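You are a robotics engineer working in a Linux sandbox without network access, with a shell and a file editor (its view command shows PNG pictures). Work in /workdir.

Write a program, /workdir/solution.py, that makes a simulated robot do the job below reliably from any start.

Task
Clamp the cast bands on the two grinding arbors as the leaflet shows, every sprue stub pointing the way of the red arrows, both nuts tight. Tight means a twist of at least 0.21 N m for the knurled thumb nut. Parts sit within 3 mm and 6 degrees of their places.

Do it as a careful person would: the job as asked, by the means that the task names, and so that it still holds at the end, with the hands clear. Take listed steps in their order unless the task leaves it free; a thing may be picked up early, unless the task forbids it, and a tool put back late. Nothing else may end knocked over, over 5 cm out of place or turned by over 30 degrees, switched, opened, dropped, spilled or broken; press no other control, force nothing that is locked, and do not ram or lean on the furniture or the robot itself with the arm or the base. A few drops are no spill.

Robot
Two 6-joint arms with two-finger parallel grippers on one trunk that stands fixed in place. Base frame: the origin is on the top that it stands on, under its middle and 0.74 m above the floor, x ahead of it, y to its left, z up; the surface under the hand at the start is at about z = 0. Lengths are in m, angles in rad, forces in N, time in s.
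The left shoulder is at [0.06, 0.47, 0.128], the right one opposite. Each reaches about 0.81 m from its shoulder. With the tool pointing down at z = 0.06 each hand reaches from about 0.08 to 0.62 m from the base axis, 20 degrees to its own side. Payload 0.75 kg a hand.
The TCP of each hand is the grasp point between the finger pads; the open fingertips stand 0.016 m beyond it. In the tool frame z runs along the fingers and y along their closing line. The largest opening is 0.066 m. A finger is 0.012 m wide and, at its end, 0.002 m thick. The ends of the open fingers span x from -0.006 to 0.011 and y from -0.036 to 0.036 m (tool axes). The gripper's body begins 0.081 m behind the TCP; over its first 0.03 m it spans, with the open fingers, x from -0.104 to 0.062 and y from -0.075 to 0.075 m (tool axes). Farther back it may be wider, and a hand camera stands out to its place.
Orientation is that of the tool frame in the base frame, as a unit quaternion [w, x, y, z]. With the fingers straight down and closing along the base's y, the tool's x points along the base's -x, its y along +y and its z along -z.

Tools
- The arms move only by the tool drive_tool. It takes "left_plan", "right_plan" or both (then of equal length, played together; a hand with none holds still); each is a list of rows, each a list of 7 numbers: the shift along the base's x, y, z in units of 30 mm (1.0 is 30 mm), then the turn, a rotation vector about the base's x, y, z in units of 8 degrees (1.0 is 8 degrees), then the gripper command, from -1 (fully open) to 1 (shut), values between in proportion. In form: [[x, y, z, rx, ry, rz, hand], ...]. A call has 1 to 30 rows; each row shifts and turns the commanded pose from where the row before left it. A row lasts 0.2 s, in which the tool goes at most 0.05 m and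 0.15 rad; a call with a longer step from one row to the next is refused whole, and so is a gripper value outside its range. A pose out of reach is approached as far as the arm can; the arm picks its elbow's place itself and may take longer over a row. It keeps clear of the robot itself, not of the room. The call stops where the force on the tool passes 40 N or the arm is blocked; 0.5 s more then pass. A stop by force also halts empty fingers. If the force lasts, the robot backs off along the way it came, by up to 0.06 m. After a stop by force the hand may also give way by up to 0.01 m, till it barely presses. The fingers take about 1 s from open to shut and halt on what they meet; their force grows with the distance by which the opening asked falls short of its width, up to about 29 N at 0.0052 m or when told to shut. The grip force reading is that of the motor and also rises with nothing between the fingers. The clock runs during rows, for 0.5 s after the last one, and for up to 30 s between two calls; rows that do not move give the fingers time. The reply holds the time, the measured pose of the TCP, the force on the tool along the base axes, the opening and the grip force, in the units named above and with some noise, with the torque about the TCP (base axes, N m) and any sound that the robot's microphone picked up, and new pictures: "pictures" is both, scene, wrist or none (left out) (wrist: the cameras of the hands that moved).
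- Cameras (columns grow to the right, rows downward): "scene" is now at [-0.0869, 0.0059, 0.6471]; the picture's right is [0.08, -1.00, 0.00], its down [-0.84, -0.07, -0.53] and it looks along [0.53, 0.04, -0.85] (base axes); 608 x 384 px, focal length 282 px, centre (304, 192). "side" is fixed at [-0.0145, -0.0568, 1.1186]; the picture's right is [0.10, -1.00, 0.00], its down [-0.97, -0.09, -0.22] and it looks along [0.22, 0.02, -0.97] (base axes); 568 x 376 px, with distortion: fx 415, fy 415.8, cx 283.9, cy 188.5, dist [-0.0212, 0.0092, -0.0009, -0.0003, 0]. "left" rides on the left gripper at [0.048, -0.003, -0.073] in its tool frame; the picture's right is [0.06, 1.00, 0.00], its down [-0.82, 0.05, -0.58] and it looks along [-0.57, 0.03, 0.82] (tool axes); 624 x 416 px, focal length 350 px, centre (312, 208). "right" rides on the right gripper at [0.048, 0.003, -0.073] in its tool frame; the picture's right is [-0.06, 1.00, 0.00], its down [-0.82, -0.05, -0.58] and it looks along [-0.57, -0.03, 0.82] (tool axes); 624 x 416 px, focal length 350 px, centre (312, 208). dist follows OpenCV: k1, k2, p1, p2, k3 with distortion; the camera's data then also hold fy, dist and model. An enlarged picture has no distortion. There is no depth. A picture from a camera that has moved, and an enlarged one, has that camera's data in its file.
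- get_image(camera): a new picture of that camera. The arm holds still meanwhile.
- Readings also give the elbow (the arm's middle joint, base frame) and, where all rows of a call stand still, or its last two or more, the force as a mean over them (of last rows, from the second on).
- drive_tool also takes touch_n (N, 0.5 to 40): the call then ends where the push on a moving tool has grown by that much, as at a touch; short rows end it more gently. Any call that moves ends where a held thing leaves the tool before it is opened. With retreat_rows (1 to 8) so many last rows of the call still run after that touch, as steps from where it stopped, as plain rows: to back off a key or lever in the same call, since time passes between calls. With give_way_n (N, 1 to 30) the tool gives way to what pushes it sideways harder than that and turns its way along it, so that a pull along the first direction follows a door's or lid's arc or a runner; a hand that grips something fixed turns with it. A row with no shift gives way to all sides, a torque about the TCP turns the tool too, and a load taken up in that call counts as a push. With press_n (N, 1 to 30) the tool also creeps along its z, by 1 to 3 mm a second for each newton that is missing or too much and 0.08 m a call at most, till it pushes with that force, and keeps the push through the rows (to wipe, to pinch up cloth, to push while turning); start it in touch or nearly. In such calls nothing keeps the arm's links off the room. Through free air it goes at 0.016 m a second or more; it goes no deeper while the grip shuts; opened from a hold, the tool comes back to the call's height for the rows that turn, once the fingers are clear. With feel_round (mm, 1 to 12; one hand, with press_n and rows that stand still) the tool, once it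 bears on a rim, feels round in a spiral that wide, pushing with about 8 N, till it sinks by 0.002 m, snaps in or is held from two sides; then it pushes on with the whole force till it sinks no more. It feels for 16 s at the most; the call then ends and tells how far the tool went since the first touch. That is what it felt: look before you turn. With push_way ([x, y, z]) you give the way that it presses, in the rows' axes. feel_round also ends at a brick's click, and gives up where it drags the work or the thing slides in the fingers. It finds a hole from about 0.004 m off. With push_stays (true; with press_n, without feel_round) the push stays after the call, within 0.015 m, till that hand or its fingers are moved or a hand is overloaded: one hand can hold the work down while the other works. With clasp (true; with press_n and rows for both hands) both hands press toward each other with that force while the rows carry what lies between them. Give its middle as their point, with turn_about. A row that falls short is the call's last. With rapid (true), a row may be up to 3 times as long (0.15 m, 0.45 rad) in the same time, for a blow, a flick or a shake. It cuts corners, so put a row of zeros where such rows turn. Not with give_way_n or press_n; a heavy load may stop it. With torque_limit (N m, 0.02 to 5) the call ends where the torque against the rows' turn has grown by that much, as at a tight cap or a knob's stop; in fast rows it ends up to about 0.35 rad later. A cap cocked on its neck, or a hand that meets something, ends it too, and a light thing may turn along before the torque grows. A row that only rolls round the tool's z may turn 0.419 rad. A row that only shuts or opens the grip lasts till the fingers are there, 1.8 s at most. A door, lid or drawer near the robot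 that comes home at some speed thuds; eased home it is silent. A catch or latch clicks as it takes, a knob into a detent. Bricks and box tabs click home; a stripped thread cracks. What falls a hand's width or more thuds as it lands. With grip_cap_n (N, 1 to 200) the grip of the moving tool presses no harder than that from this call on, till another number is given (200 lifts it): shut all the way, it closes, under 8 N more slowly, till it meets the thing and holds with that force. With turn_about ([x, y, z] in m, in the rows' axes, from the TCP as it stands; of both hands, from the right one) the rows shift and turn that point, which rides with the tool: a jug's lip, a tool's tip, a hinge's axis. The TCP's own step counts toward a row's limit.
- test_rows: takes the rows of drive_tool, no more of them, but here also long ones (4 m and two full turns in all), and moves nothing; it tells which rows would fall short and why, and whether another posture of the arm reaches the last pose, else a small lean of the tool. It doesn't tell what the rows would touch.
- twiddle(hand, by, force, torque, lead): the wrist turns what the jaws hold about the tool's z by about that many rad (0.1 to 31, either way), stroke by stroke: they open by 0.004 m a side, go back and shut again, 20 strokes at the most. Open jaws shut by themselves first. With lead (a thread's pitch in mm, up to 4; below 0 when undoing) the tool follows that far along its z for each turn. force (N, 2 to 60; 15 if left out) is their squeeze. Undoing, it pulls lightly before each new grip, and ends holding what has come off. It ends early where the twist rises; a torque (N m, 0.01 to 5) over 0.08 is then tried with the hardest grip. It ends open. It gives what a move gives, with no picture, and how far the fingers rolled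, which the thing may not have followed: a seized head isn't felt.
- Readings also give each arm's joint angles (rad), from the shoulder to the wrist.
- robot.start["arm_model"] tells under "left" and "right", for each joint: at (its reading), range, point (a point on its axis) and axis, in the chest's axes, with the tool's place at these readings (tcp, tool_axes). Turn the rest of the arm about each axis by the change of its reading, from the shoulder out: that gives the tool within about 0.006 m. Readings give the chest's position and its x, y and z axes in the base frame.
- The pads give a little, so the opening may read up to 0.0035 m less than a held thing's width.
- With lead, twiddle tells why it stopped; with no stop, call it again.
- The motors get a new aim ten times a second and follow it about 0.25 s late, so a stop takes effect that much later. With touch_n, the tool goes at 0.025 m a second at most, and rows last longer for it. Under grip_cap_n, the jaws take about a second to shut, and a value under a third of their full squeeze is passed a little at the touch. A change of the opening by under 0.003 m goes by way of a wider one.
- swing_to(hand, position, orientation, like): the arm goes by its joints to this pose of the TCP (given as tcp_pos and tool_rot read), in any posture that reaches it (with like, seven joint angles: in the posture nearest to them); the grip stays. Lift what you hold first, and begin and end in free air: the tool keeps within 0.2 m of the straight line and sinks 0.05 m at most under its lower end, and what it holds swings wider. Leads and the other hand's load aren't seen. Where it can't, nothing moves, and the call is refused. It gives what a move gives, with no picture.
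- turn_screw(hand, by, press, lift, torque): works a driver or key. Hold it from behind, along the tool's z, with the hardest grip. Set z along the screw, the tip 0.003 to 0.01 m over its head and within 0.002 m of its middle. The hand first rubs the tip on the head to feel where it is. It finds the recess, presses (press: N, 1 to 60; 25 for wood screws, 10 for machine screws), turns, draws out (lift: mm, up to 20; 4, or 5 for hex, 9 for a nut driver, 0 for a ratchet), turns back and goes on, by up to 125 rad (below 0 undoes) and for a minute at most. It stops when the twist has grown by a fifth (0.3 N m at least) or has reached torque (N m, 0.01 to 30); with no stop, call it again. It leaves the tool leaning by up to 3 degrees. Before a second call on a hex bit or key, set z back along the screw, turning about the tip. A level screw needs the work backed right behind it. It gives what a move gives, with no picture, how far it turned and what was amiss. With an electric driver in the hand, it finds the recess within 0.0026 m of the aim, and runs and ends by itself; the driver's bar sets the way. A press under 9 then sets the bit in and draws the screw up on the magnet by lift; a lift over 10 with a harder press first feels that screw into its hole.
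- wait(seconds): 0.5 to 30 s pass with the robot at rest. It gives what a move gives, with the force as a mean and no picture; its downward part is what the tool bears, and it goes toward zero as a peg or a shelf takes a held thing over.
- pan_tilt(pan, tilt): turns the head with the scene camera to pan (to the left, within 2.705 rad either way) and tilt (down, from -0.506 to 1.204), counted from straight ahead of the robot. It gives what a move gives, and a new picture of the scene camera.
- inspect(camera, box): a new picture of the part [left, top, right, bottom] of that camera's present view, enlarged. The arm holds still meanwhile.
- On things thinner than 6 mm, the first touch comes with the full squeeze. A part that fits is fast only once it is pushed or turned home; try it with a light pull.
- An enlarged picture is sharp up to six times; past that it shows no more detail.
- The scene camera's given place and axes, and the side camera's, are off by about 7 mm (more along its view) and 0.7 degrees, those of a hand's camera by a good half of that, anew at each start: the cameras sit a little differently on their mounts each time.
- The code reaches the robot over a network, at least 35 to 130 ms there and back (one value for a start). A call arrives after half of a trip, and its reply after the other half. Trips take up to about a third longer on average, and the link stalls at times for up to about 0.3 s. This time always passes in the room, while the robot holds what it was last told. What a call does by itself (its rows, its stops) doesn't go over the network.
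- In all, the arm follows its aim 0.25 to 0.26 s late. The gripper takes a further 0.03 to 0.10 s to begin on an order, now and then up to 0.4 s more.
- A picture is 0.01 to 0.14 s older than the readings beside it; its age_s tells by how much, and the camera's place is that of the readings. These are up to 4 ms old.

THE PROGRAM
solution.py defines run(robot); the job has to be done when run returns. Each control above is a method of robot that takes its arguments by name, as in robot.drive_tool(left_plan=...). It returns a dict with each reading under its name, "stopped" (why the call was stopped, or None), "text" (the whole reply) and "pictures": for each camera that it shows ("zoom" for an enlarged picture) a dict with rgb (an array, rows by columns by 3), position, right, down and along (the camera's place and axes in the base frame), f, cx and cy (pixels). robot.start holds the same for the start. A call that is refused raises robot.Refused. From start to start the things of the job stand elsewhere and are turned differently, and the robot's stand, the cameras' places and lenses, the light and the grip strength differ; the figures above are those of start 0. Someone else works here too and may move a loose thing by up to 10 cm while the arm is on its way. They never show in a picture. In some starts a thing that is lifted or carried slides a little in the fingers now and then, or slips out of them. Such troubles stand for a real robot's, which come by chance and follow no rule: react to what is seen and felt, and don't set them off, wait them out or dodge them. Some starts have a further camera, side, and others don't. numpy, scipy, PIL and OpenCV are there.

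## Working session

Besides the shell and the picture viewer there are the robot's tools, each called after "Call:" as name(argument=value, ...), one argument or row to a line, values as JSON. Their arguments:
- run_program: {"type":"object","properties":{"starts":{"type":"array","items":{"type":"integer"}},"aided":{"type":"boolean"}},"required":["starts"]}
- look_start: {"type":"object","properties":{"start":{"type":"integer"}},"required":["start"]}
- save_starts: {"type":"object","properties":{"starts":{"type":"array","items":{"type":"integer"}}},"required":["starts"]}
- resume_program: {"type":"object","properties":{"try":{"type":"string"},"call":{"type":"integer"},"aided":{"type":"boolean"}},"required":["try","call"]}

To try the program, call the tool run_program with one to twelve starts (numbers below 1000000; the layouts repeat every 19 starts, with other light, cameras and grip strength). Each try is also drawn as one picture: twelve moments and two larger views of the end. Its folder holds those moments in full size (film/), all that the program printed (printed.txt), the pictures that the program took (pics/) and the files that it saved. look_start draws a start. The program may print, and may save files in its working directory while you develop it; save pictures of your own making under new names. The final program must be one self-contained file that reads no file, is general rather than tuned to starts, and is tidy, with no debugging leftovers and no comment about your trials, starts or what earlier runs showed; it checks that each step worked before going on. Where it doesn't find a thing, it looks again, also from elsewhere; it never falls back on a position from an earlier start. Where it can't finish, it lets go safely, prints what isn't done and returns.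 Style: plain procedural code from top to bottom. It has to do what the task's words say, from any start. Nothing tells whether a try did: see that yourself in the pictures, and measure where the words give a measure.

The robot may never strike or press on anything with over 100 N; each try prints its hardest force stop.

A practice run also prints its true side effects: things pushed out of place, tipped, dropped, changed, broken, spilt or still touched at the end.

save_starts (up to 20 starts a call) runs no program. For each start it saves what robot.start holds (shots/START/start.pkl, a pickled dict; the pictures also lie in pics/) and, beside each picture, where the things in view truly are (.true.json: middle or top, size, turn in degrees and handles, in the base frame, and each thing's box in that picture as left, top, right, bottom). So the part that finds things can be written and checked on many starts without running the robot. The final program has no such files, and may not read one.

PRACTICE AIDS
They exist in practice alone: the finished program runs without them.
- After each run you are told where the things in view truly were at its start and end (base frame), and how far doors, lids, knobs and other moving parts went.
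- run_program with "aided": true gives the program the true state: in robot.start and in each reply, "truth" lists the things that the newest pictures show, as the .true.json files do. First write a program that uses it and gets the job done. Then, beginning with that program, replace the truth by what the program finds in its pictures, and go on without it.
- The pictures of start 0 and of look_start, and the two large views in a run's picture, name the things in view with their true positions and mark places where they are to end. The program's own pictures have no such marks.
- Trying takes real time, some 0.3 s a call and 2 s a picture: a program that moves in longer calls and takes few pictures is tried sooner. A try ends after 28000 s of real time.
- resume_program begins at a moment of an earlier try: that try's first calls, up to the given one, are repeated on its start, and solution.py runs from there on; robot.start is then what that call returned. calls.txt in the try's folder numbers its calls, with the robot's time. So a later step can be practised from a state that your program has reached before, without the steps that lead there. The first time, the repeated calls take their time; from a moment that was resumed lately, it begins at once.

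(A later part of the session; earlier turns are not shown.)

Call:
run_program(
  starts=[28,29,30,33,34,35],
)

```text
start 28: the program ran to its end; ended at 1910 s after 1261 calls; force stops 0; side effects: none; picture: runs/022_start28/film.png
truly, at the start (base frame, m): cast rose gold band middle [0.114, 0.273, 0.024], turned -74.0 degrees; blue spacer middle [0.091, 0.225, 0.024], turned 133.0 degrees; cast rose gold band middle [0.069, 0.177, 0.024], turned 80.0 degrees; small clamp collar middle [0.169, 0.251, 0.028], turned -49.0 degrees; cast yellow gold band middle [0.148, 0.201, 0.024], turned 4.0 degrees; black spacer middle [0.124, 0.15, 0.024], turned 157.0 degrees; cast yellow gold band middle [0.164, -0.129, 0.024], turned 42.0 degrees; black spacer middle [0.129, -0.174, 0.024], turned -11.0 degrees; cast yellow gold band middle [0.093, -0.218, 0.024], turned -164.0 degrees; blue spacer middle [0.21, -0.167, 0.024], turned -87.0 degrees; cast rose gold band middle [0.175, -0.212, 0.024], turned -140.0 degrees; large clamp collar middle [0.143, -0.254, 0.028], turned 67.0 degrees; orange bridge bar middle [0.29, 0.005, 0.018], turned -90.0 degrees; knurled thumb nut middle [0.252, 0.124, 0.008], turned -137.0 degrees; knurled thumb nut middle [0.228, 0.048, 0.008], turned 170.0 degrees; leaflet middle [0.462, 0.107, 0.133], turned -96.0 degrees
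truly, at the end (base frame, m): cast rose gold band middle [0.166, 0.057, 0.029], turned -180.0 degrees; blue spacer middle [0.168, -0.027, 0.048], turned 6.0 degrees; cast rose gold band middle [0.166, 0.057, 0.054], turned 180.0 degrees; small clamp collar middle [0.168, 0.057, 0.064], turned -49.0 degrees; cast yellow gold band middle [0.166, -0.027, 0.029], turned -179.0 degrees; black spacer middle [0.168, 0.057, 0.035], turned 155.0 degrees; cast yellow gold band middle [0.166, -0.027, 0.054], turned -180.0 degrees; black spacer middle [0.168, 0.057, 0.048], turned -21.0 degrees; cast yellow gold band middle [0.166, -0.027, 0.042], turned -179.0 degrees; blue spacer middle [0.168, -0.027, 0.035], turned -80.0 degrees; cast rose gold band middle [0.166, 0.057, 0.042], turned 179.0 degrees; large clamp collar middle [0.025, -0.028, 0.007], turned -166.0 degrees; orange bridge bar middle [0.29, 0.005, 0.018], turned -90.0 degrees; knurled thumb nut middle [0.252, 0.124, 0.008], turned -137.0 degrees; knurled thumb nut middle [0.228, 0.048, 0.008], turned 170.0 degrees; right ring board middle [0.152, -0.193, 0.012], turned -128.0 degrees
drop blue spacer [172. -32.  91.]
drop blue spacer [121. 124. 133.]
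drop blue spacer [180. -19. 120.]
drop rose band [143.  65. 132.]
drop large collar [ 150. -118.  136.]
Stopped: the large collar could not be put on. Not done: large collar, bar, nut, nut.

start 29: the program ran to its end; ended at 1058 s after 733 calls; force stops 0; side effects: none; picture: runs/022_start29/film.png
truly, at the start (base frame, m): cast rose gold band middle [0.221, 0.253, 0.024], turned -33.0 degrees; blue spacer middle [0.235, 0.202, 0.024], turned 174.0 degrees; cast rose gold band middle [0.25, 0.151, 0.024], turned 121.0 degrees; small clamp collar middle [0.277, 0.271, 0.028], turned -8.0 degrees; cast yellow gold band middle [0.294, 0.22, 0.024], turned 45.0 degrees; black spacer middle [0.308, 0.166, 0.024], turned -162.0 degrees; cast yellow gold band middle [0.18, -0.098, 0.024], turned 69.0 degrees; black spacer middle [0.169, -0.154, 0.024], turned 16.0 degrees; cast yellow gold band middle [0.157, -0.209, 0.024], turned -137.0 degrees; blue spacer middle [0.238, -0.111, 0.024], turned -60.0 degrees; cast rose gold band middle [0.227, -0.167, 0.024], turned -113.0 degrees; large clamp collar middle [0.218, -0.219, 0.028], turned 94.0 degrees; orange bridge bar middle [0.334, -0.045, 0.018], turned -99.0 degrees; knurled thumb nut middle [0.143, 0.234, 0.008], turned -106.0 degrees; knurled thumb nut middle [0.348, -0.17, 0.008], turned 172.0 degrees; wooden rest middle [0.334, -0.045, 0.007], turned -99.0 degrees
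truly, at the end (base frame, m): cast rose gold band middle [0.266, 0.057, 0.042], turned 180.0 degrees; blue spacer middle [0.268, -0.027, 0.035], turned -130.0 degrees; cast rose gold band middle [0.266, 0.057, 0.029], turned -179.0 degrees; small clamp collar middle [0.268, 0.057, 0.064], turned -14.0 degrees; cast yellow gold band middle [0.266, -0.027, 0.029], turned -179.0 degrees; black spacer middle [0.268, 0.057, 0.035], turned -162.0 degrees; cast yellow gold band middle [0.266, -0.027, 0.054], turned -179.0 degrees; black spacer middle [0.268, 0.057, 0.048], turned 0.0 degrees; cast yellow gold band middle [0.266, -0.027, 0.041], turned -179.0 degrees; blue spacer middle [0.268, -0.027, 0.048], turned -69.0 degrees; cast rose gold band middle [0.266, 0.057, 0.054], turned -179.0 degrees; large clamp collar middle [0.268, -0.027, 0.064], turned 95.0 degrees; orange bridge bar middle [0.268, 0.016, 0.075], turned -90.0 degrees; knurled thumb nut middle [0.268, 0.057, 0.087], turned 84.0 degrees; knurled thumb nut middle [0.268, -0.027, 0.087], turned -117.0 degrees; left ring board middle [0.263, 0.21, 0.012], turned -73.0 degrees
drop small collar [273.  56.  95.]
drop nut [168.   9.  36.]
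nut tightened to 0.33 N m
drop nut [270. -36. 129.]
nut tightened to 0.32 N m

start 30: the program ran to its end; ended at 1397 s after 950 calls; force stops 0; side effects: none; picture: runs/022_start30/film.png
truly, at the start (base frame, m): cast rose gold band middle [0.214, 0.186, 0.024], turned -87.0 degrees; blue spacer middle [0.181, 0.144, 0.024], turned 120.0 degrees; cast rose gold band middle [0.149, 0.102, 0.024], turned 67.0 degrees; small clamp collar middle [0.262, 0.152, 0.028], turned -62.0 degrees; cast yellow gold band middle [0.231, 0.108, 0.024], turned -9.0 degrees; black spacer middle [0.196, 0.064, 0.024], turned 144.0 degrees; cast yellow gold band middle [0.286, -0.187, 0.024], turned 97.0 degrees; black spacer middle [0.303, -0.242, 0.024], turned 44.0 degrees; cast yellow gold band middle [0.319, -0.296, 0.024], turned -109.0 degrees; blue spacer middle [0.344, -0.171, 0.024], turned -32.0 degrees; cast rose gold band middle [0.361, -0.226, 0.024], turned -85.0 degrees; large clamp collar middle [0.377, -0.276, 0.028], turned 122.0 degrees; orange bridge bar middle [0.423, 0.033, 0.018], turned -95.0 degrees; knurled thumb nut middle [0.145, -0.012, 0.008], turned -115.0 degrees; knurled thumb nut middle [0.15, -0.163, 0.008], turned 61.0 degrees; right ring board middle [0.332, -0.233, 0.012], turned -73.0 degrees
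truly, at the end (base frame, m): cast rose gold band middle [0.266, 0.007, 0.041], turned -180.0 degrees; blue spacer middle [0.268, -0.077, 0.048], turned 144.0 degrees; cast rose gold band middle [0.266, 0.007, 0.053], turned -179.0 degrees; small clamp collar middle [0.268, 0.007, 0.063], turned -66.0 degrees; cast yellow gold band middle [0.266, -0.077, 0.029], turned 180.0 degrees; black spacer middle [0.268, 0.007, 0.035], turned 144.0 degrees; cast yellow gold band middle [0.266, -0.077, 0.054], turned -180.0 degrees; black spacer middle [0.268, 0.007, 0.047], turned 70.0 degrees; cast yellow gold band middle [0.266, -0.077, 0.041], turned -179.0 degrees; blue spacer middle [0.268, -0.077, 0.035], turned -33.0 degrees; cast rose gold band middle [0.266, 0.007, 0.029], turned -180.0 degrees; large clamp collar middle [0.268, -0.077, 0.064], turned 0.0 degrees; orange bridge bar middle [0.267, -0.035, 0.075], turned 90.0 degrees; knurled thumb nut middle [0.268, -0.077, 0.087], turned -138.0 degrees; knurled thumb nut middle [0.268, 0.007, 0.086], turned 101.0 degrees; right ring board middle [0.332, -0.232, 0.012], turned -73.0 degrees
drop rose band [226.  90. 135.]
drop rose band [151.  83. 135.]
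drop blue spacer [180. 136. 120.]
drop large collar [ 383. -275.  136.]
drop bar [130. -74.  29.]
drop nut [266.  12. 129.]
nut tightened to 0.29 N m
drop nut [268. -73. 123.]
nut tightened to 0.29 N m

start 33: the program ran to its end; ended at 1103 s after 737 calls; force stops 0; side effects: none; picture: runs/022_start33/film.png
truly, at the start (base frame, m): cast rose gold band middle [0.193, 0.2, 0.024], turned -23.0 degrees; blue spacer middle [0.216, 0.151, 0.024], turned -176.0 degrees; cast rose gold band middle [0.239, 0.104, 0.024], turned 131.0 degrees; small clamp collar middle [0.244, 0.227, 0.028], turned 2.0 degrees; cast yellow gold band middle [0.27, 0.18, 0.024], turned 55.0 degrees; black spacer middle [0.294, 0.129, 0.024], turned -152.0 degrees; cast yellow gold band middle [0.169, -0.208, 0.024], turned 88.0 degrees; black spacer middle [0.176, -0.264, 0.024], turned 35.0 degrees; cast yellow gold band middle [0.182, -0.321, 0.024], turned -118.0 degrees; blue spacer middle [0.228, -0.202, 0.024], turned -41.0 degrees; cast rose gold band middle [0.235, -0.258, 0.024], turned -94.0 degrees; large clamp collar middle [0.243, -0.311, 0.028], turned 113.0 degrees; orange bridge bar middle [0.249, -0.063, 0.018], turned -67.0 degrees; knurled thumb nut middle [0.062, 0.128, 0.008], turned 172.0 degrees; knurled thumb nut middle [0.316, -0.257, 0.008], turned 127.0 degrees; leaflet middle [0.47, -0.03, 0.133], turned -89.0 degrees
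truly, at the end (base frame, m): cast rose gold band middle [0.166, 0.007, 0.042], turned 179.0 degrees; blue spacer middle [0.168, -0.077, 0.048], turned 170.0 degrees; cast rose gold band middle [0.166, 0.007, 0.029], turned 180.0 degrees; small clamp collar middle [0.168, 0.007, 0.064], turned 0.0 degrees; cast yellow gold band middle [0.166, -0.077, 0.029], turned -179.0 degrees; black spacer middle [0.168, 0.007, 0.035], turned -109.0 degrees; cast yellow gold band middle [0.166, -0.077, 0.054], turned -180.0 degrees; black spacer middle [0.168, 0.007, 0.048], turned 118.0 degrees; cast yellow gold band middle [0.166, -0.077, 0.042], turned -180.0 degrees; blue spacer middle [0.168, -0.077, 0.035], turned -1.0 degrees; cast rose gold band middle [0.166, 0.007, 0.054], turned 178.0 degrees; large clamp collar middle [0.168, -0.077, 0.064], turned 107.0 degrees; orange bridge bar middle [0.167, -0.034, 0.075], turned -90.0 degrees; knurled thumb nut middle [0.168, -0.077, 0.087], turned -141.0 degrees; knurled thumb nut middle [0.168, 0.007, 0.087], turned 23.0 degrees; right ring board middle [0.204, -0.261, 0.012], turned -83.0 degrees
drop rose band [168.   6.  99.]
drop rose band [ 245. -154.  135.]
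drop black spacer [ 185. -244.  132.]
drop rose band [232. -78. 133.]
drop bar [171. -45. 107.]
drop nut [172.   0. 122.]
nut tightened to 0.34 N m
drop nut [ 54. 189.  84.]
nut tightened to 0.34 N m

start 34: the program ran to its end; ended at 901 s after 590 calls; force stops 0; side effects: none; picture: runs/022_start34/film.png
truly, at the start (base frame, m): cast rose gold band middle [0.106, 0.231, 0.024], turned -18.0 degrees; blue spacer middle [0.132, 0.185, 0.024], turned -171.0 degrees; cast rose gold band middle [0.16, 0.14, 0.024], turned 136.0 degrees; small clamp collar middle [0.155, 0.263, 0.028], turned 7.0 degrees; cast yellow gold band middle [0.184, 0.218, 0.024], turned 60.0 degrees; black spacer middle [0.212, 0.17, 0.024], turned -147.0 degrees; cast yellow gold band middle [0.093, -0.141, 0.024], turned 81.0 degrees; black spacer middle [0.093, -0.198, 0.024], turned 28.0 degrees; cast yellow gold band middle [0.093, -0.255, 0.024], turned -125.0 degrees; blue spacer middle [0.153, -0.142, 0.024], turned -48.0 degrees; cast rose gold band middle [0.153, -0.199, 0.024], turned -101.0 degrees; large clamp collar middle [0.154, -0.252, 0.028], turned 106.0 degrees; orange bridge bar middle [0.307, 0.04, 0.018], turned -89.0 degrees; knurled thumb nut middle [0.319, -0.073, 0.008], turned -159.0 degrees; knurled thumb nut middle [0.273, -0.191, 0.008], turned -47.0 degrees; left ring board middle [0.158, 0.201, 0.012], turned -58.0 degrees
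truly, at the end (base frame, m): cast rose gold band middle [0.166, 0.057, 0.029], turned 180.0 degrees; blue spacer middle [0.168, -0.027, 0.035], turned -150.0 degrees; cast rose gold band middle [0.166, 0.057, 0.054], turned 180.0 degrees; small clamp collar middle [0.168, 0.057, 0.064], turned 4.0 degrees; cast yellow gold band middle [0.166, -0.027, 0.029], turned -178.0 degrees; black spacer middle [0.168, 0.057, 0.048], turned -137.0 degrees; cast yellow gold band middle [0.165, -0.027, 0.054], turned 180.0 degrees; black spacer middle [0.168, 0.057, 0.035], turned 27.0 degrees; cast yellow gold band middle [0.166, -0.027, 0.041], turned -180.0 degrees; blue spacer middle [0.168, -0.027, 0.048], turned -47.0 degrees; cast rose gold band middle [0.166, 0.057, 0.041], turned -180.0 degrees; large clamp collar middle [0.168, -0.027, 0.064], turned 108.0 degrees; orange bridge bar middle [0.167, 0.015, 0.075], turned -90.0 degrees; knurled thumb nut middle [0.168, -0.027, 0.087], turned 58.0 degrees; knurled thumb nut middle [0.168, 0.057, 0.087], turned 66.0 degrees; left ring board middle [0.158, 0.201, 0.012], turned -58.0 degrees
drop black spacer [211. 115. 132.]
drop yellow band [170. -20. 123.]
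drop bar [168.  16. 118.]
nut tightened to 0.34 N m
nut tightened to 0.36 N m

start 35: the program ran to its end; ended at 1764 s after 1095 calls; force stops 0; side effects: none; picture: runs/022_start35/film.png
truly, at the start (base frame, m): cast rose gold band middle [0.043, 0.214, 0.024], turned -37.0 degrees; blue spacer middle [0.054, 0.162, 0.024], turned 170.0 degrees; cast rose gold band middle [0.066, 0.11, 0.024], turned 117.0 degrees; small clamp collar middle [0.1, 0.229, 0.028], turned -12.0 degrees; cast yellow gold band middle [0.114, 0.177, 0.024], turned 41.0 degrees; black spacer middle [0.126, 0.122, 0.024], turned -166.0 degrees; cast yellow gold band middle [0.121, -0.216, 0.024], turned 90.0 degrees; black spacer middle [0.13, -0.272, 0.024], turned 37.0 degrees; cast yellow gold band middle [0.138, -0.328, 0.024], turned -116.0 degrees; blue spacer middle [0.18, -0.208, 0.024], turned -39.0 degrees; cast rose gold band middle [0.189, -0.264, 0.024], turned -92.0 degrees; large clamp collar middle [0.198, -0.316, 0.028], turned 115.0 degrees; orange bridge bar middle [0.286, 0.053, 0.018], turned -92.0 degrees; knurled thumb nut middle [0.244, 0.284, 0.008], turned -12.0 degrees; knurled thumb nut middle [0.244, -0.1, 0.008], turned -82.0 degrees; leaflet middle [0.469, -0.002, 0.133], turned -91.0 degrees
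truly, at the end (base frame, m): cast rose gold band middle [0.166, 0.007, 0.029], turned 180.0 degrees; blue spacer middle [0.059, -0.095, 0.003], turned -174.0 degrees; cast rose gold band middle [0.166, 0.007, 0.042], turned 180.0 degrees; small clamp collar middle [0.1, 0.23, 0.028], turned -12.0 degrees; cast yellow gold band middle [0.166, -0.077, 0.029], turned -180.0 degrees; black spacer middle [0.168, 0.007, 0.036], turned -166.0 degrees; cast yellow gold band middle [0.119, -0.216, 0.024], turned 91.0 degrees; black spacer middle [-0.023, 0.045, 0.003], turned 63.0 degrees; cast yellow gold band middle [0.166, -0.077, 0.042], turned -180.0 degrees; blue spacer middle [0.168, -0.077, 0.036], turned 59.0 degrees; cast rose gold band middle [0.187, -0.264, 0.024], turned -92.0 degrees; large clamp collar middle [0.197, -0.316, 0.028], turned 115.0 degrees; orange bridge bar middle [0.286, 0.053, 0.018], turned -92.0 degrees; knurled thumb nut middle [0.244, 0.284, 0.008], turned -12.0 degrees; knurled thumb nut middle [0.244, -0.1, 0.008], turned -82.0 degrees; right ring board middle [0.158, -0.267, 0.012], turned -80.0 degrees
drop black spacer [147.  10. 131.]
drop blue spacer [ 181. -202.  138.]
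drop blue spacer [ 74. -81.  20.]
Stopped: no black spacer was found. Not done: black spacer, blue spacer, rose band, yellow band, small collar, large collar, bar, nut, nut.
```

```bash
cd /workdir && ls && wc -l src/*.py && cat build.sh && ls tries 2>/dev/null | tail -20
```

```text
a1.py
an.py
build.sh
c1.py
c2.py
cal.pkl
dev.py
e2.py
e3.py
e5.py
e6.py
e7.py
e8.py
ed.py
exp.py
g1.py
g2.py
lib.py
lib0.py
m1.py
m2.py
m3.py
mkexp.py
n1.py
n2.py
n3.py
nutheld.pkl
p1.py
p2.py
pics
q0.py
q1.pkl
q1.py
q2.py
q3.py
q4.py
q5.py
q6.py
r1.py
runs
shots
smoke.py
solution.py
src
src_v1
src_v2
src_v3
st1.py
start0
sv.py
sv2.py
t1.py
t10.py
t11.py
t12.py
t13.py
t14.py
t15.py
t16.py
t17.py
t2.py
t3.py
t4.py
t5.py
t6.py
t7.py
t8.py
t9.py
tile.py
tv.py
v
w1.py
w2.py
  204 src/a_head.py
  287 src/b_vision.py
   99 src/c_find.py
  180 src/c_tumbled.py
  163 src/d_motion.py
  262 src/e_survey.py
  608 src/f_task.py
 1803 total
#!/bin/bash
# build.sh exp|dev|final
cd /workdir
case $1 in
 exp) cat src/*.py | sed 's/^\( *\)#T /\1/' > solution.py; echo 'STRESS=SEED=0' >> solution.py; cat exp.py dev.py >> solution.py;;
 dev) cat src/*.py | sed 's/^\( *\)#T /\1/' > solution.py; echo "STRESS=${2:-0};SEED=${3:-0};ROWS=(${4:-7},${5:-36})" >> solution.py; cat dev.py >> solution.py;;
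 final) cat src/*.py | grep -v '^ *#T ' > solution.py;;
esac
python3 -c "import ast;ast.parse(open('solution.py').read())"; python3 -m pyflakes solution.py 2>/dev/null | head; wc -l solution.py
```

```bash
cd /workdir && cat src/a_head.py src/d_motion.py
```

```text
"""Stacks bands, spacers and collars on the two grinding arbors, bridges them and tightens the nuts.

Lengths are in m and angles in rad. A pose is a 4 x 4 matrix in the base frame. A "spot" is
[x, y, z, yaw, lean] of the point between the fingertips. With no lean, the fingers point straight down;
the lean turns the hand about the line along which they close.
"""
import re
from functools import lru_cache
from itertools import product

import cv2
import numpy as np
from scipy import ndimage
from scipy.spatial.transform import Rotation

MM = 0.001
DEGREE = np.pi / 180
HANDS = ("left", "right")

# The robot. Joint values leave out the unused third joint.
JOINTS = [0, 1, 3, 4, 5, 6]
TIP = 16.3 * MM                                          # fingertips beyond the TCP
OPEN = 66 * MM
STICTION = np.array([3.8, 9.8, 8.5, 1.2, 1.6, 4.5]) * 0.001  # how far each joint trails its aim
DROOP = np.array([0, -16, -10.5, 0, 0, 0]) * 0.001         # aim less reading, without the stiction
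# How large an arm's errors tend to be: six joint offsets, sag, base shift, shift and turn of the camera's mount.
LEEWAY = np.r_[0.02, 0.015, 0.015, [0.035] * 3, 0.02, 0.015, 0.015, 0.002, [0.005] * 3, [0.006] * 3]
REACH = 0.592                                            # from shoulder to wrist, short of a straight elbow
WRIST = 0.216                                            # wrist above the fingertips
TRAVEL = 0.118                                           # height of the fingertips that clears the studs
LEANS = -42 * DEGREE, 36 * DEGREE                        # how far the hand can lean just over the table
FINGER = np.array([[10.7, 29.8, -13.8], [8.8, -0.07, 16.4], [-1.3, -0.22, 16.1], [-21.1, 5.1, -40.4]]) * MM
# The hand as boxes: from and to along the tool's x, half width (beyond a finger's face for the first three),
# from and to above the fingertips.
HAND = np.array([[-5, 11, 7, 0, 12], [-12, 12, 16, 12, 30], [-25, 18, 28, 30, 97], [30, 62, 15, 72, 110],
                 [-35, 35, 75, 95, 140], [-110, 0, 35, 97, 180], [-50, 50, 50, 140, 280]]) * MM

# The fixture, in its own frame: origin on the table between the arbors, arrows along -x.
PLATE_TOP = 12 * MM
SEAT = 26 * MM
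SHANK_TOP = 62.3 * MM
CONE_TOP = 71.5 * MM
STUD_TOP = 96.5 * MM
ARBOR_Y = 42 * MM
ARBORS = np.array([[-0.3, 42, 0], [-0.3, -42, 0]]) * MM
RIM = np.array([[-44.06, -84.7], [39.48, -84.7], [39.48, 84.7], [-44.06, 84.7]]) * MM
# Rounds of spots from which a hand looks at the plate: x, y to the hand's own side, z, and yaw in degrees.
CHECKING_VIEWS = [[(-0.035, 0.04, 0.12, 0), (0, 0.04, 0.12, -80), (0, 0.04, 0.12, -140)],
                  [(-0.02, 0.03, 0.118, -45), (-0.025, -0.03, 0.118, -10), (-0.035, 0, 0.118, 35), (-0.025, 0.06, 0.16, 0)],
                  [(0, 0.03, 0.14, -110), (0, 0.05, 0.14, -45), (-0.03, 0, 0.14, 0), (-0.03, 0.04, 0.14, 25)]]

# The parts: outer radius, bore radius, height, and the width and height of their rounded edge.
SHAPES = {
    "rose band": np.array([10.6, 8.3, 6.6, 1.0, 4.2]) * MM,
    "yellow band": np.array([12.4, 10.1, 6.6, 1.0, 4.2]) * MM,
    "black spacer": np.array([10.5, 8.35, 6.0, 0.6, 0.6]) * MM,
    "blue spacer": np.array([12.25, 10.1, 6.0, 0.6, 0.6]) * MM,
    "small collar": np.array([11.5, 8.3, 14.0, 0.6, 0.6]) * MM,
    "large collar": np.array([13.25, 10.1, 14.0, 0.6, 0.6]) * MM,
    "nut": np.array([13.2, 5.15, 16.0, 0.3, 0.3]) * MM,
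    "bar": np.array([13.0, 4.5, 8.0, 0.3, 0.3]) * MM,
}
# Their colours: redness, yellowness, leeway in saturation and in hue, lightness and its leeway.
COLOURS = {
    "rose band": (0.345, 0.19, 0.18, 0.07, 4.5, 2.0),
    "yellow band": (0.25, 1.05, 0.35, 0.2, 4.2, 2.0),
    "black spacer": (0.03, 0.02, 0.15, 0.15, 3.4, 0.55),
    "blue spacer": (-0.35, -0.66, 0.3, 0.22, 4.1, 2.0),
    "small collar": (0.0, 0.03, 0.12, 0.12, 4.7, 0.6),
    "large collar": (0.0, 0.03, 0.12, 0.12, 4.7, 0.6),
    "nut": (0.21, 0.74, 0.22, 0.12, 4.4, 2.0),
    "bar": (0.75, 0.7, 0.28, 0.25, 4.3, 2.0),
    "table": (-0.29, -0.03, 0.13, 0.1, 4.2, 2.0),
}
BOSS = 8 * MM, 6 * MM        # radius and height of the boss under the nut's knurl
COUNTERSINK = 0.8 * MM       # width and depth of the chamfer round the nut's bore
BAR_HALF = 60 * MM
FALLEN = 25 * DEGREE         # a part tilted by more has to be righted
POST_TOP = 21 * MM
REST_TOP = 14 * MM
PITCH = 1.25 * MM
FREE_RUN = 5.2 * 2 * np.pi   # how far a nut surely turns before it seats
THREAD_START = 87 * MM       # the nut's underside where the thread takes it
PROBES = np.array([[0, 0], [0, 0], [-1.3, 0], [1.3, 0], [0, 1.3], [0, -1.3]]) * MM  # offsets tried when a part sticks
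TIGHT = 0.21                 # N m
FIRM = 0.31                  # N m, the twist aimed at

# The leaflet's steps, each with the parts for the thin arbor (on the left) and the thick one.
BANDS, SPACERS = ("rose band", "yellow band"), ("black spacer", "blue spacer")
STEPS = [BANDS, SPACERS, BANDS, SPACERS, BANDS, ("small collar", "large collar"), ("bar",), ("nut", "nut")]


# ---------------------------------------------------------------- geometry

def rotation(vector):
    return cv2.Rodrigues(np.asarray(vector, float))[0]


def frame(place, axes=np.eye(3)):
    pose = np.eye(4)
    pose[:3, 3], pose[:3, :3] = place, axes
    return pose


def level(place, yaw=0.0):
    return frame(place, rotation([0, 0, yaw]))


def spot_at(place, z, yaw, lean=0.0):
    return np.array([place[0], place[1], z, yaw, lean], float)


def over(spot, z=TRAVEL):
    return spot_at(spot, z, spot[3], spot[4] if z < TRAVEL else 0)


def tool_at(spot):
    axes = rotation([0, 0, spot[3]]) @ rotation([0, spot[4], 0]) @ np.diag([-1, 1, -1])
    return frame(spot[:3] - TIP * axes[:, 2], axes)


def nudged(pose, step):
    return frame(pose[:3, 3] + step[:3], rotation(step[3:]) @ pose[:3, :3])


def difference(pose, other):
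    return np.r_[pose[:3, 3] - other[:3, 3], Rotation.from_matrix(pose[:3, :3] @ other[:3, :3].T).as_rotvec()]


def carried(pose, points):
    return np.asarray(points) @ pose[:3, :3].T + pose[:3, 3]


def squared_up(axes):
    u, _, v = np.linalg.svd(np.asarray(axes, float).T)
    return u @ v


def wrapped(angle):
    return (angle + np.pi) % (2 * np.pi) - np.pi


def heading(vector):
    return np.arctan2(vector[1], vector[0])


def apart(a, b):
    return np.linalg.norm(np.asarray(a)[..., :2] - np.asarray(b)[..., :2], axis=-1)


# ---------------------------------------------------------------- arm model

def new_arm(start, hand):
    """The arm's chain, its camera, and what is known of its errors."""
    model, chest = start["arm_model"][hand], np.array(start["chest position"])
    axes = np.array(model["axis"])[JOINTS]
    arm = dict(hand=hand, side=1 if hand == "left" else -1, at=np.array(model["at"])[JOINTS],
               range=np.array(model["range"])[JOINTS], points=np.array(model["point"])[JOINTS] + chest,
               axes=axes / np.linalg.norm(axes, axis=1)[:, None],
               tool=frame(model["tcp"] + chest, squared_up(model["tool_axes"])),
               errors=np.zeros(16), droop=DROOP, stiction=STICTION, opening=OPEN, gap=OPEN, gains=1, parked=False,
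               offsets=[])
    arm["shoulder"] = arm["points"][1]
    arm["lens"] = view_of(start["pictures"][hand])
    arm["mount"] = np.linalg.inv(arm["tool"]) @ arm["lens"]["pose"]
    arm["joints"] = arm["at"].copy()
    return arm


def chain(arm, joints):
    """The tool's pose as the robot reads it at these joint angles, and its Jacobian."""
    link, axes, points = np.eye(4), [], []
    for axis, point, angle in zip(arm["axes"], arm["points"], joints - arm["at"]):
        axes.append(link[:3, :3] @ axis)
        points.append(carried(link, point))
        turn = rotation(axis * angle)
        link = link @ frame(point - turn @ point, turn)
    tool = link @ arm["tool"]
    return tool, np.hstack([np.cross(axes, tool[:3, 3] - points), axes]).T


def true_tool(arm, joints, errors):
    offsets = errors[:6].copy()
    offsets[1] += errors[6] * (apart(chain(arm, joints)[0][:3, 3], arm["shoulder"]) - 0.45)
    tool = chain(arm, joints + offsets)[0]
    tool[:3, 3] += errors[7:10]
    return tool


def true_camera(arm, joints, errors):
    return true_tool(arm, joints, errors) @ nudged(arm["mount"], errors[10:])


def joints_for(arm, goal, joints, errors):
    for _ in range(20):
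        miss = difference(goal, true_tool(arm, joints, errors))
        if np.abs(miss).max() < 2e-5:
            break
        jacobian = chain(arm, joints)[1]
        step = np.linalg.solve(jacobian.T @ jacobian + 1e-5 * np.eye(6), jacobian.T @ miss)
        joints = joints + step * min(1, 0.5 / np.abs(step).max())
    return joints


# ---------------------------------------------------------------- moving

def note(arm, reply):
    arm["joints"] = np.array(reply[arm["hand"] + "_joint angles"])[JOINTS]
    arm["gap"] = reply[arm["hand"] + "_finger_gap"]
    return reply


def spot_of(arm):
    tool = true_tool(arm, arm["joints"], arm["errors"])
    roll = arm["side"] * (arm["joints"][5] - arm["joints"][0])
    return np.r_[carried(tool, [0, 0, TIP]), roll + wrapped(heading(tool[:, 1]) - np.pi / 2 - roll), np.arcsin(tool[2, 0])]


def sagged(arm, joints):
    """The aim at which the joints would rest at these angles if they had no stiction."""
    aim = joints + arm["droop"]
    aim[1] -= 0.05 * (apart(chain(arm, joints)[0][:3, 3], arm["shoulder"]) - 0.4)
    return aim


def aim_for(arm, spot):
    """The joint angles to aim at for this spot."""
    azimuth = heading(spot[:2] - arm["shoulder"][:2])
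    seed = np.array([-arm["side"] * azimuth, 0.2, 1.6, 0, 1.35, arm["side"] * (spot[3] - azimuth)])
    return sagged(arm, joints_for(arm, tool_at(spot), seed, arm["errors"]))


def swing(robot, arm, spot):
    """Goes by the joints through free air. This also makes the commanded pose known again."""
    aim = aim_for(arm, spot)
    pose = chain(arm, aim)[0]
    x, y, z, w = Rotation.from_matrix(pose[:3, :3]).as_quat()
    note(arm, robot.swing_to(hand=arm["hand"], position=pose[:3, 3].tolist(), orientation=[w, x, y, z],
                             like=np.insert(aim, 2, 0).tolist()))
    arm["aim"] = aim


def rows_of(arm, steps):
    grip = float(np.clip(1 - 2 * arm["opening"] / OPEN, -1, 1))
    return [[*(step[:3] / 0.03).tolist(), *(step[3:] / (8 * DEGREE)).tolist(), grip] for step in steps]


def can_come_to(robot, arm, spot):
    """Checks the joints' ranges, and asks the robot whether the arm would meet its own body at or just beside the spot.

    A leaning hand also has to keep its wrist over the bench, away from the walls.
    """
    wrist = carried(tool_at(spot), [0, 0, TIP - WRIST])
    if spot[4] and not (0.05 < wrist[0] < 0.43 and abs(wrist[1]) < 0.46):
        return False
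    above = way_between(arm, spot_of(arm), over(spot, TRAVEL + 0.05), 4)
    round_it = [spot + np.array([x, y, -6, 0, 0]) * MM for x, y in ((0, 0), (4, 0), (0, 4), (-4, 0), (0, -4))]
    aims = [aim_for(arm, within_reach(arm, one)) for one in (*above, *round_it)]
    if aims[-1][4] < 0.35 or np.any(np.abs(aims[-1] - arm["range"].mean(1)) > np.ptp(arm["range"], axis=1) / 2 - 0.05):
        return False
    poses = [chain(arm, aim)[0] for aim in (arm["aim"], *aims)]
    reply = robot.test_rows(**{arm["hand"] + "_plan": rows_of(arm, [difference(b, a) for a, b in zip(poses, poses[1:])])})
    #T if 'fall short' in reply['text']: tr('test',spot*[1000,1000,1000,57.3,57.3],reply['text'][20:110])
    short = re.search(r"(\d+) \(row", reply["text"])
    return short is None or int(short[1]) <= len(above)


def send(robot, arm, steps, **options):
    rows = rows_of(arm, steps)
    for first in range(0, len(rows), 30):
        reply = note(arm, robot.drive_tool(**{arm["hand"] + "_plan": rows[first:first + 30]}, **options))
        if reply["stopped"]:
            arm["aim"] = sagged(arm, arm["joints"])
            break
    return reply


def within_reach(arm, spot):
    """The spot, drawn in toward the shoulder as far as the arm needs."""
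    way = spot[:3] - WRIST * tool_at(spot)[:3, 2] - arm["shoulder"]
    share = np.sqrt(max(REACH ** 2 - way[2] ** 2, 0)) / apart(way, [0, 0])
    return spot - np.r_[way[:2] * max(0, 1 - share), 0, 0, 0]


def way_between(arm, start, goal, count):
    """Spots on an arc round the shoulder. A straight way would cut in and throw the elbow back at the wall."""
    centre = arm["shoulder"][:2]
    ends = [np.r_[apart(spot, centre), heading(spot[:2] - centre), spot[2:]] for spot in (start, within_reach(arm, goal))]
    radius, azimuth, z, yaw, lean = np.linspace(*ends, count + 1)[1:].T
    return np.c_[centre[0] + radius * np.cos(azimuth), centre[1] + radius * np.sin(azimuth), z, yaw, lean]


def glide(robot, arm, goal, pace=0.03, free=True):
    """Moves to the goal, each joint's aim leading by its stiction. Returns what is left of the way."""
    start, joints, aim = spot_of(arm), arm["joints"], arm["aim"]
    count = int(max(np.linalg.norm((goal - start)[:3]) / pace, np.linalg.norm((goal - start)[3:]) / 0.125)) + 1
    resting, ways, steps = joints, np.zeros(6), []
    for spot in way_between(arm, start, goal, count):
        joints = joints_for(arm, tool_at(spot), joints, arm["errors"])
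        moving = np.abs(joints - resting) > np.array([0.5, 0.5, 0.7, 1.5, 1.5, 3]) * 0.001
        ways = np.where(moving, np.sign(joints - resting), ways)
        resting = np.where(moving, joints, resting)
        ahead = np.where(moving, sagged(arm, resting) + ways * arm["stiction"], aim)
        step = difference(chain(arm, ahead)[0], chain(arm, aim)[0])
        pieces = int(max(np.linalg.norm(step[:3]) / 0.048, np.linalg.norm(step[3:]) / 0.145)) + 1
        steps += [step / pieces] * pieces
        aim = ahead
    arm["aim"] = aim
    if not send(robot, arm, steps + [np.zeros(6)])["stopped"] and free:
        lead = aim - sagged(arm, arm["joints"])
        trailing = np.where(ways != 0, lead - ways * arm["stiction"], lead - np.clip(lead, -arm["stiction"], arm["stiction"]))
        if np.abs(trailing[:3]).max() > 0.02 or np.abs(trailing).max() > 0.04:
            #T tr('RESYNC',trailing*1000)
            arm["aim"] = aim - trailing
        else:
            trailing = np.clip(trailing, -0.008, 0.008)
            droop = arm["droop"] + 0.35 * trailing
            arm["droop"] = np.clip(droop, DROOP - 0.008, DROOP + 0.008)
            arm["aim"] = aim - 2 * (droop - arm["droop"])
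            arm["stiction"] = np.clip(arm["stiction"] + 0.2 * ways * trailing, 0.4 * STICTION, 1.6 * STICTION)
    #T keep('glide',hand=arm['hand'],aim=aim,q=arm['joints'],want=joints,ways=ways,count=count,free=free,droop=arm['droop'],st=arm['stiction'],dist=np.linalg.norm((goal-start)[:3]))
    return goal - spot_of(arm)


def settle(robot, arm, goal, pace, across, upward):
    """Glides to the goal, and again while the hand rests farther off it than allowed."""
    for attempt in range(5):
        left = glide(robot, arm, goal, pace)
        there = np.linalg.norm(left[:2]) < across and abs(left[2]) < upward and abs(left[3]) < 0.8 * DEGREE
        if there or (attempt > 0 and np.linalg.norm(left[:3]) > 6 * MM):
            break
    return left


def set_opening(robot, arm, opening):
    if opening != arm["opening"]:
        arm["opening"] = opening
        send(robot, arm, [np.zeros(6)] * 3)


def roll(robot, arm, angle, rate, sink=0.0, **options):
    """Turns the wrist alone, counter-clockwise as seen from above, and lets the aim sink meanwhile."""
    pose, count = chain(arm, arm["aim"])[0], int(abs(angle) / rate) + 1
    step = np.r_[pose[:3, 2] * sink, -pose[:3, 2] * angle]
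    arm["aim"] = joints_for(arm, nudged(pose, step), arm["aim"] + [0, 0, 0, 0, 0, arm["side"] * angle], np.zeros(16))
    return send(robot, arm, [step / count] * count, rapid=rate > 0.14, **options)


def picture_of(robot, camera):
    return robot.get_image(camera=camera)["pictures"][camera]


def enlarged(robot, camera, view, point, power):
    size = np.array(view["rgb"].shape[1::-1])
    middle = np.clip(project(view, point), size / power / 2, size - size / power / 2)
    box = np.round(np.r_[middle - size / power / 2, middle + size / power / 2]).astype(int)
    return robot.inspect(camera=camera, box=box.tolist())["pictures"]["zoom"]


def close_view(robot, arm, point, width):
    """An enlarged picture of the hand's camera that spans about this width round the point."""
    view = dict(arm["lens"], pose=true_camera(arm, arm["joints"], arm["errors"]))
    distance = np.linalg.norm(view["pose"][:3, 3] - point)
    power = np.clip(view["rgb"].shape[0] * distance / (view["f"] * width), 1, 5)
    return hand_view(arm, enlarged(robot, arm["hand"], view, point, power))
```

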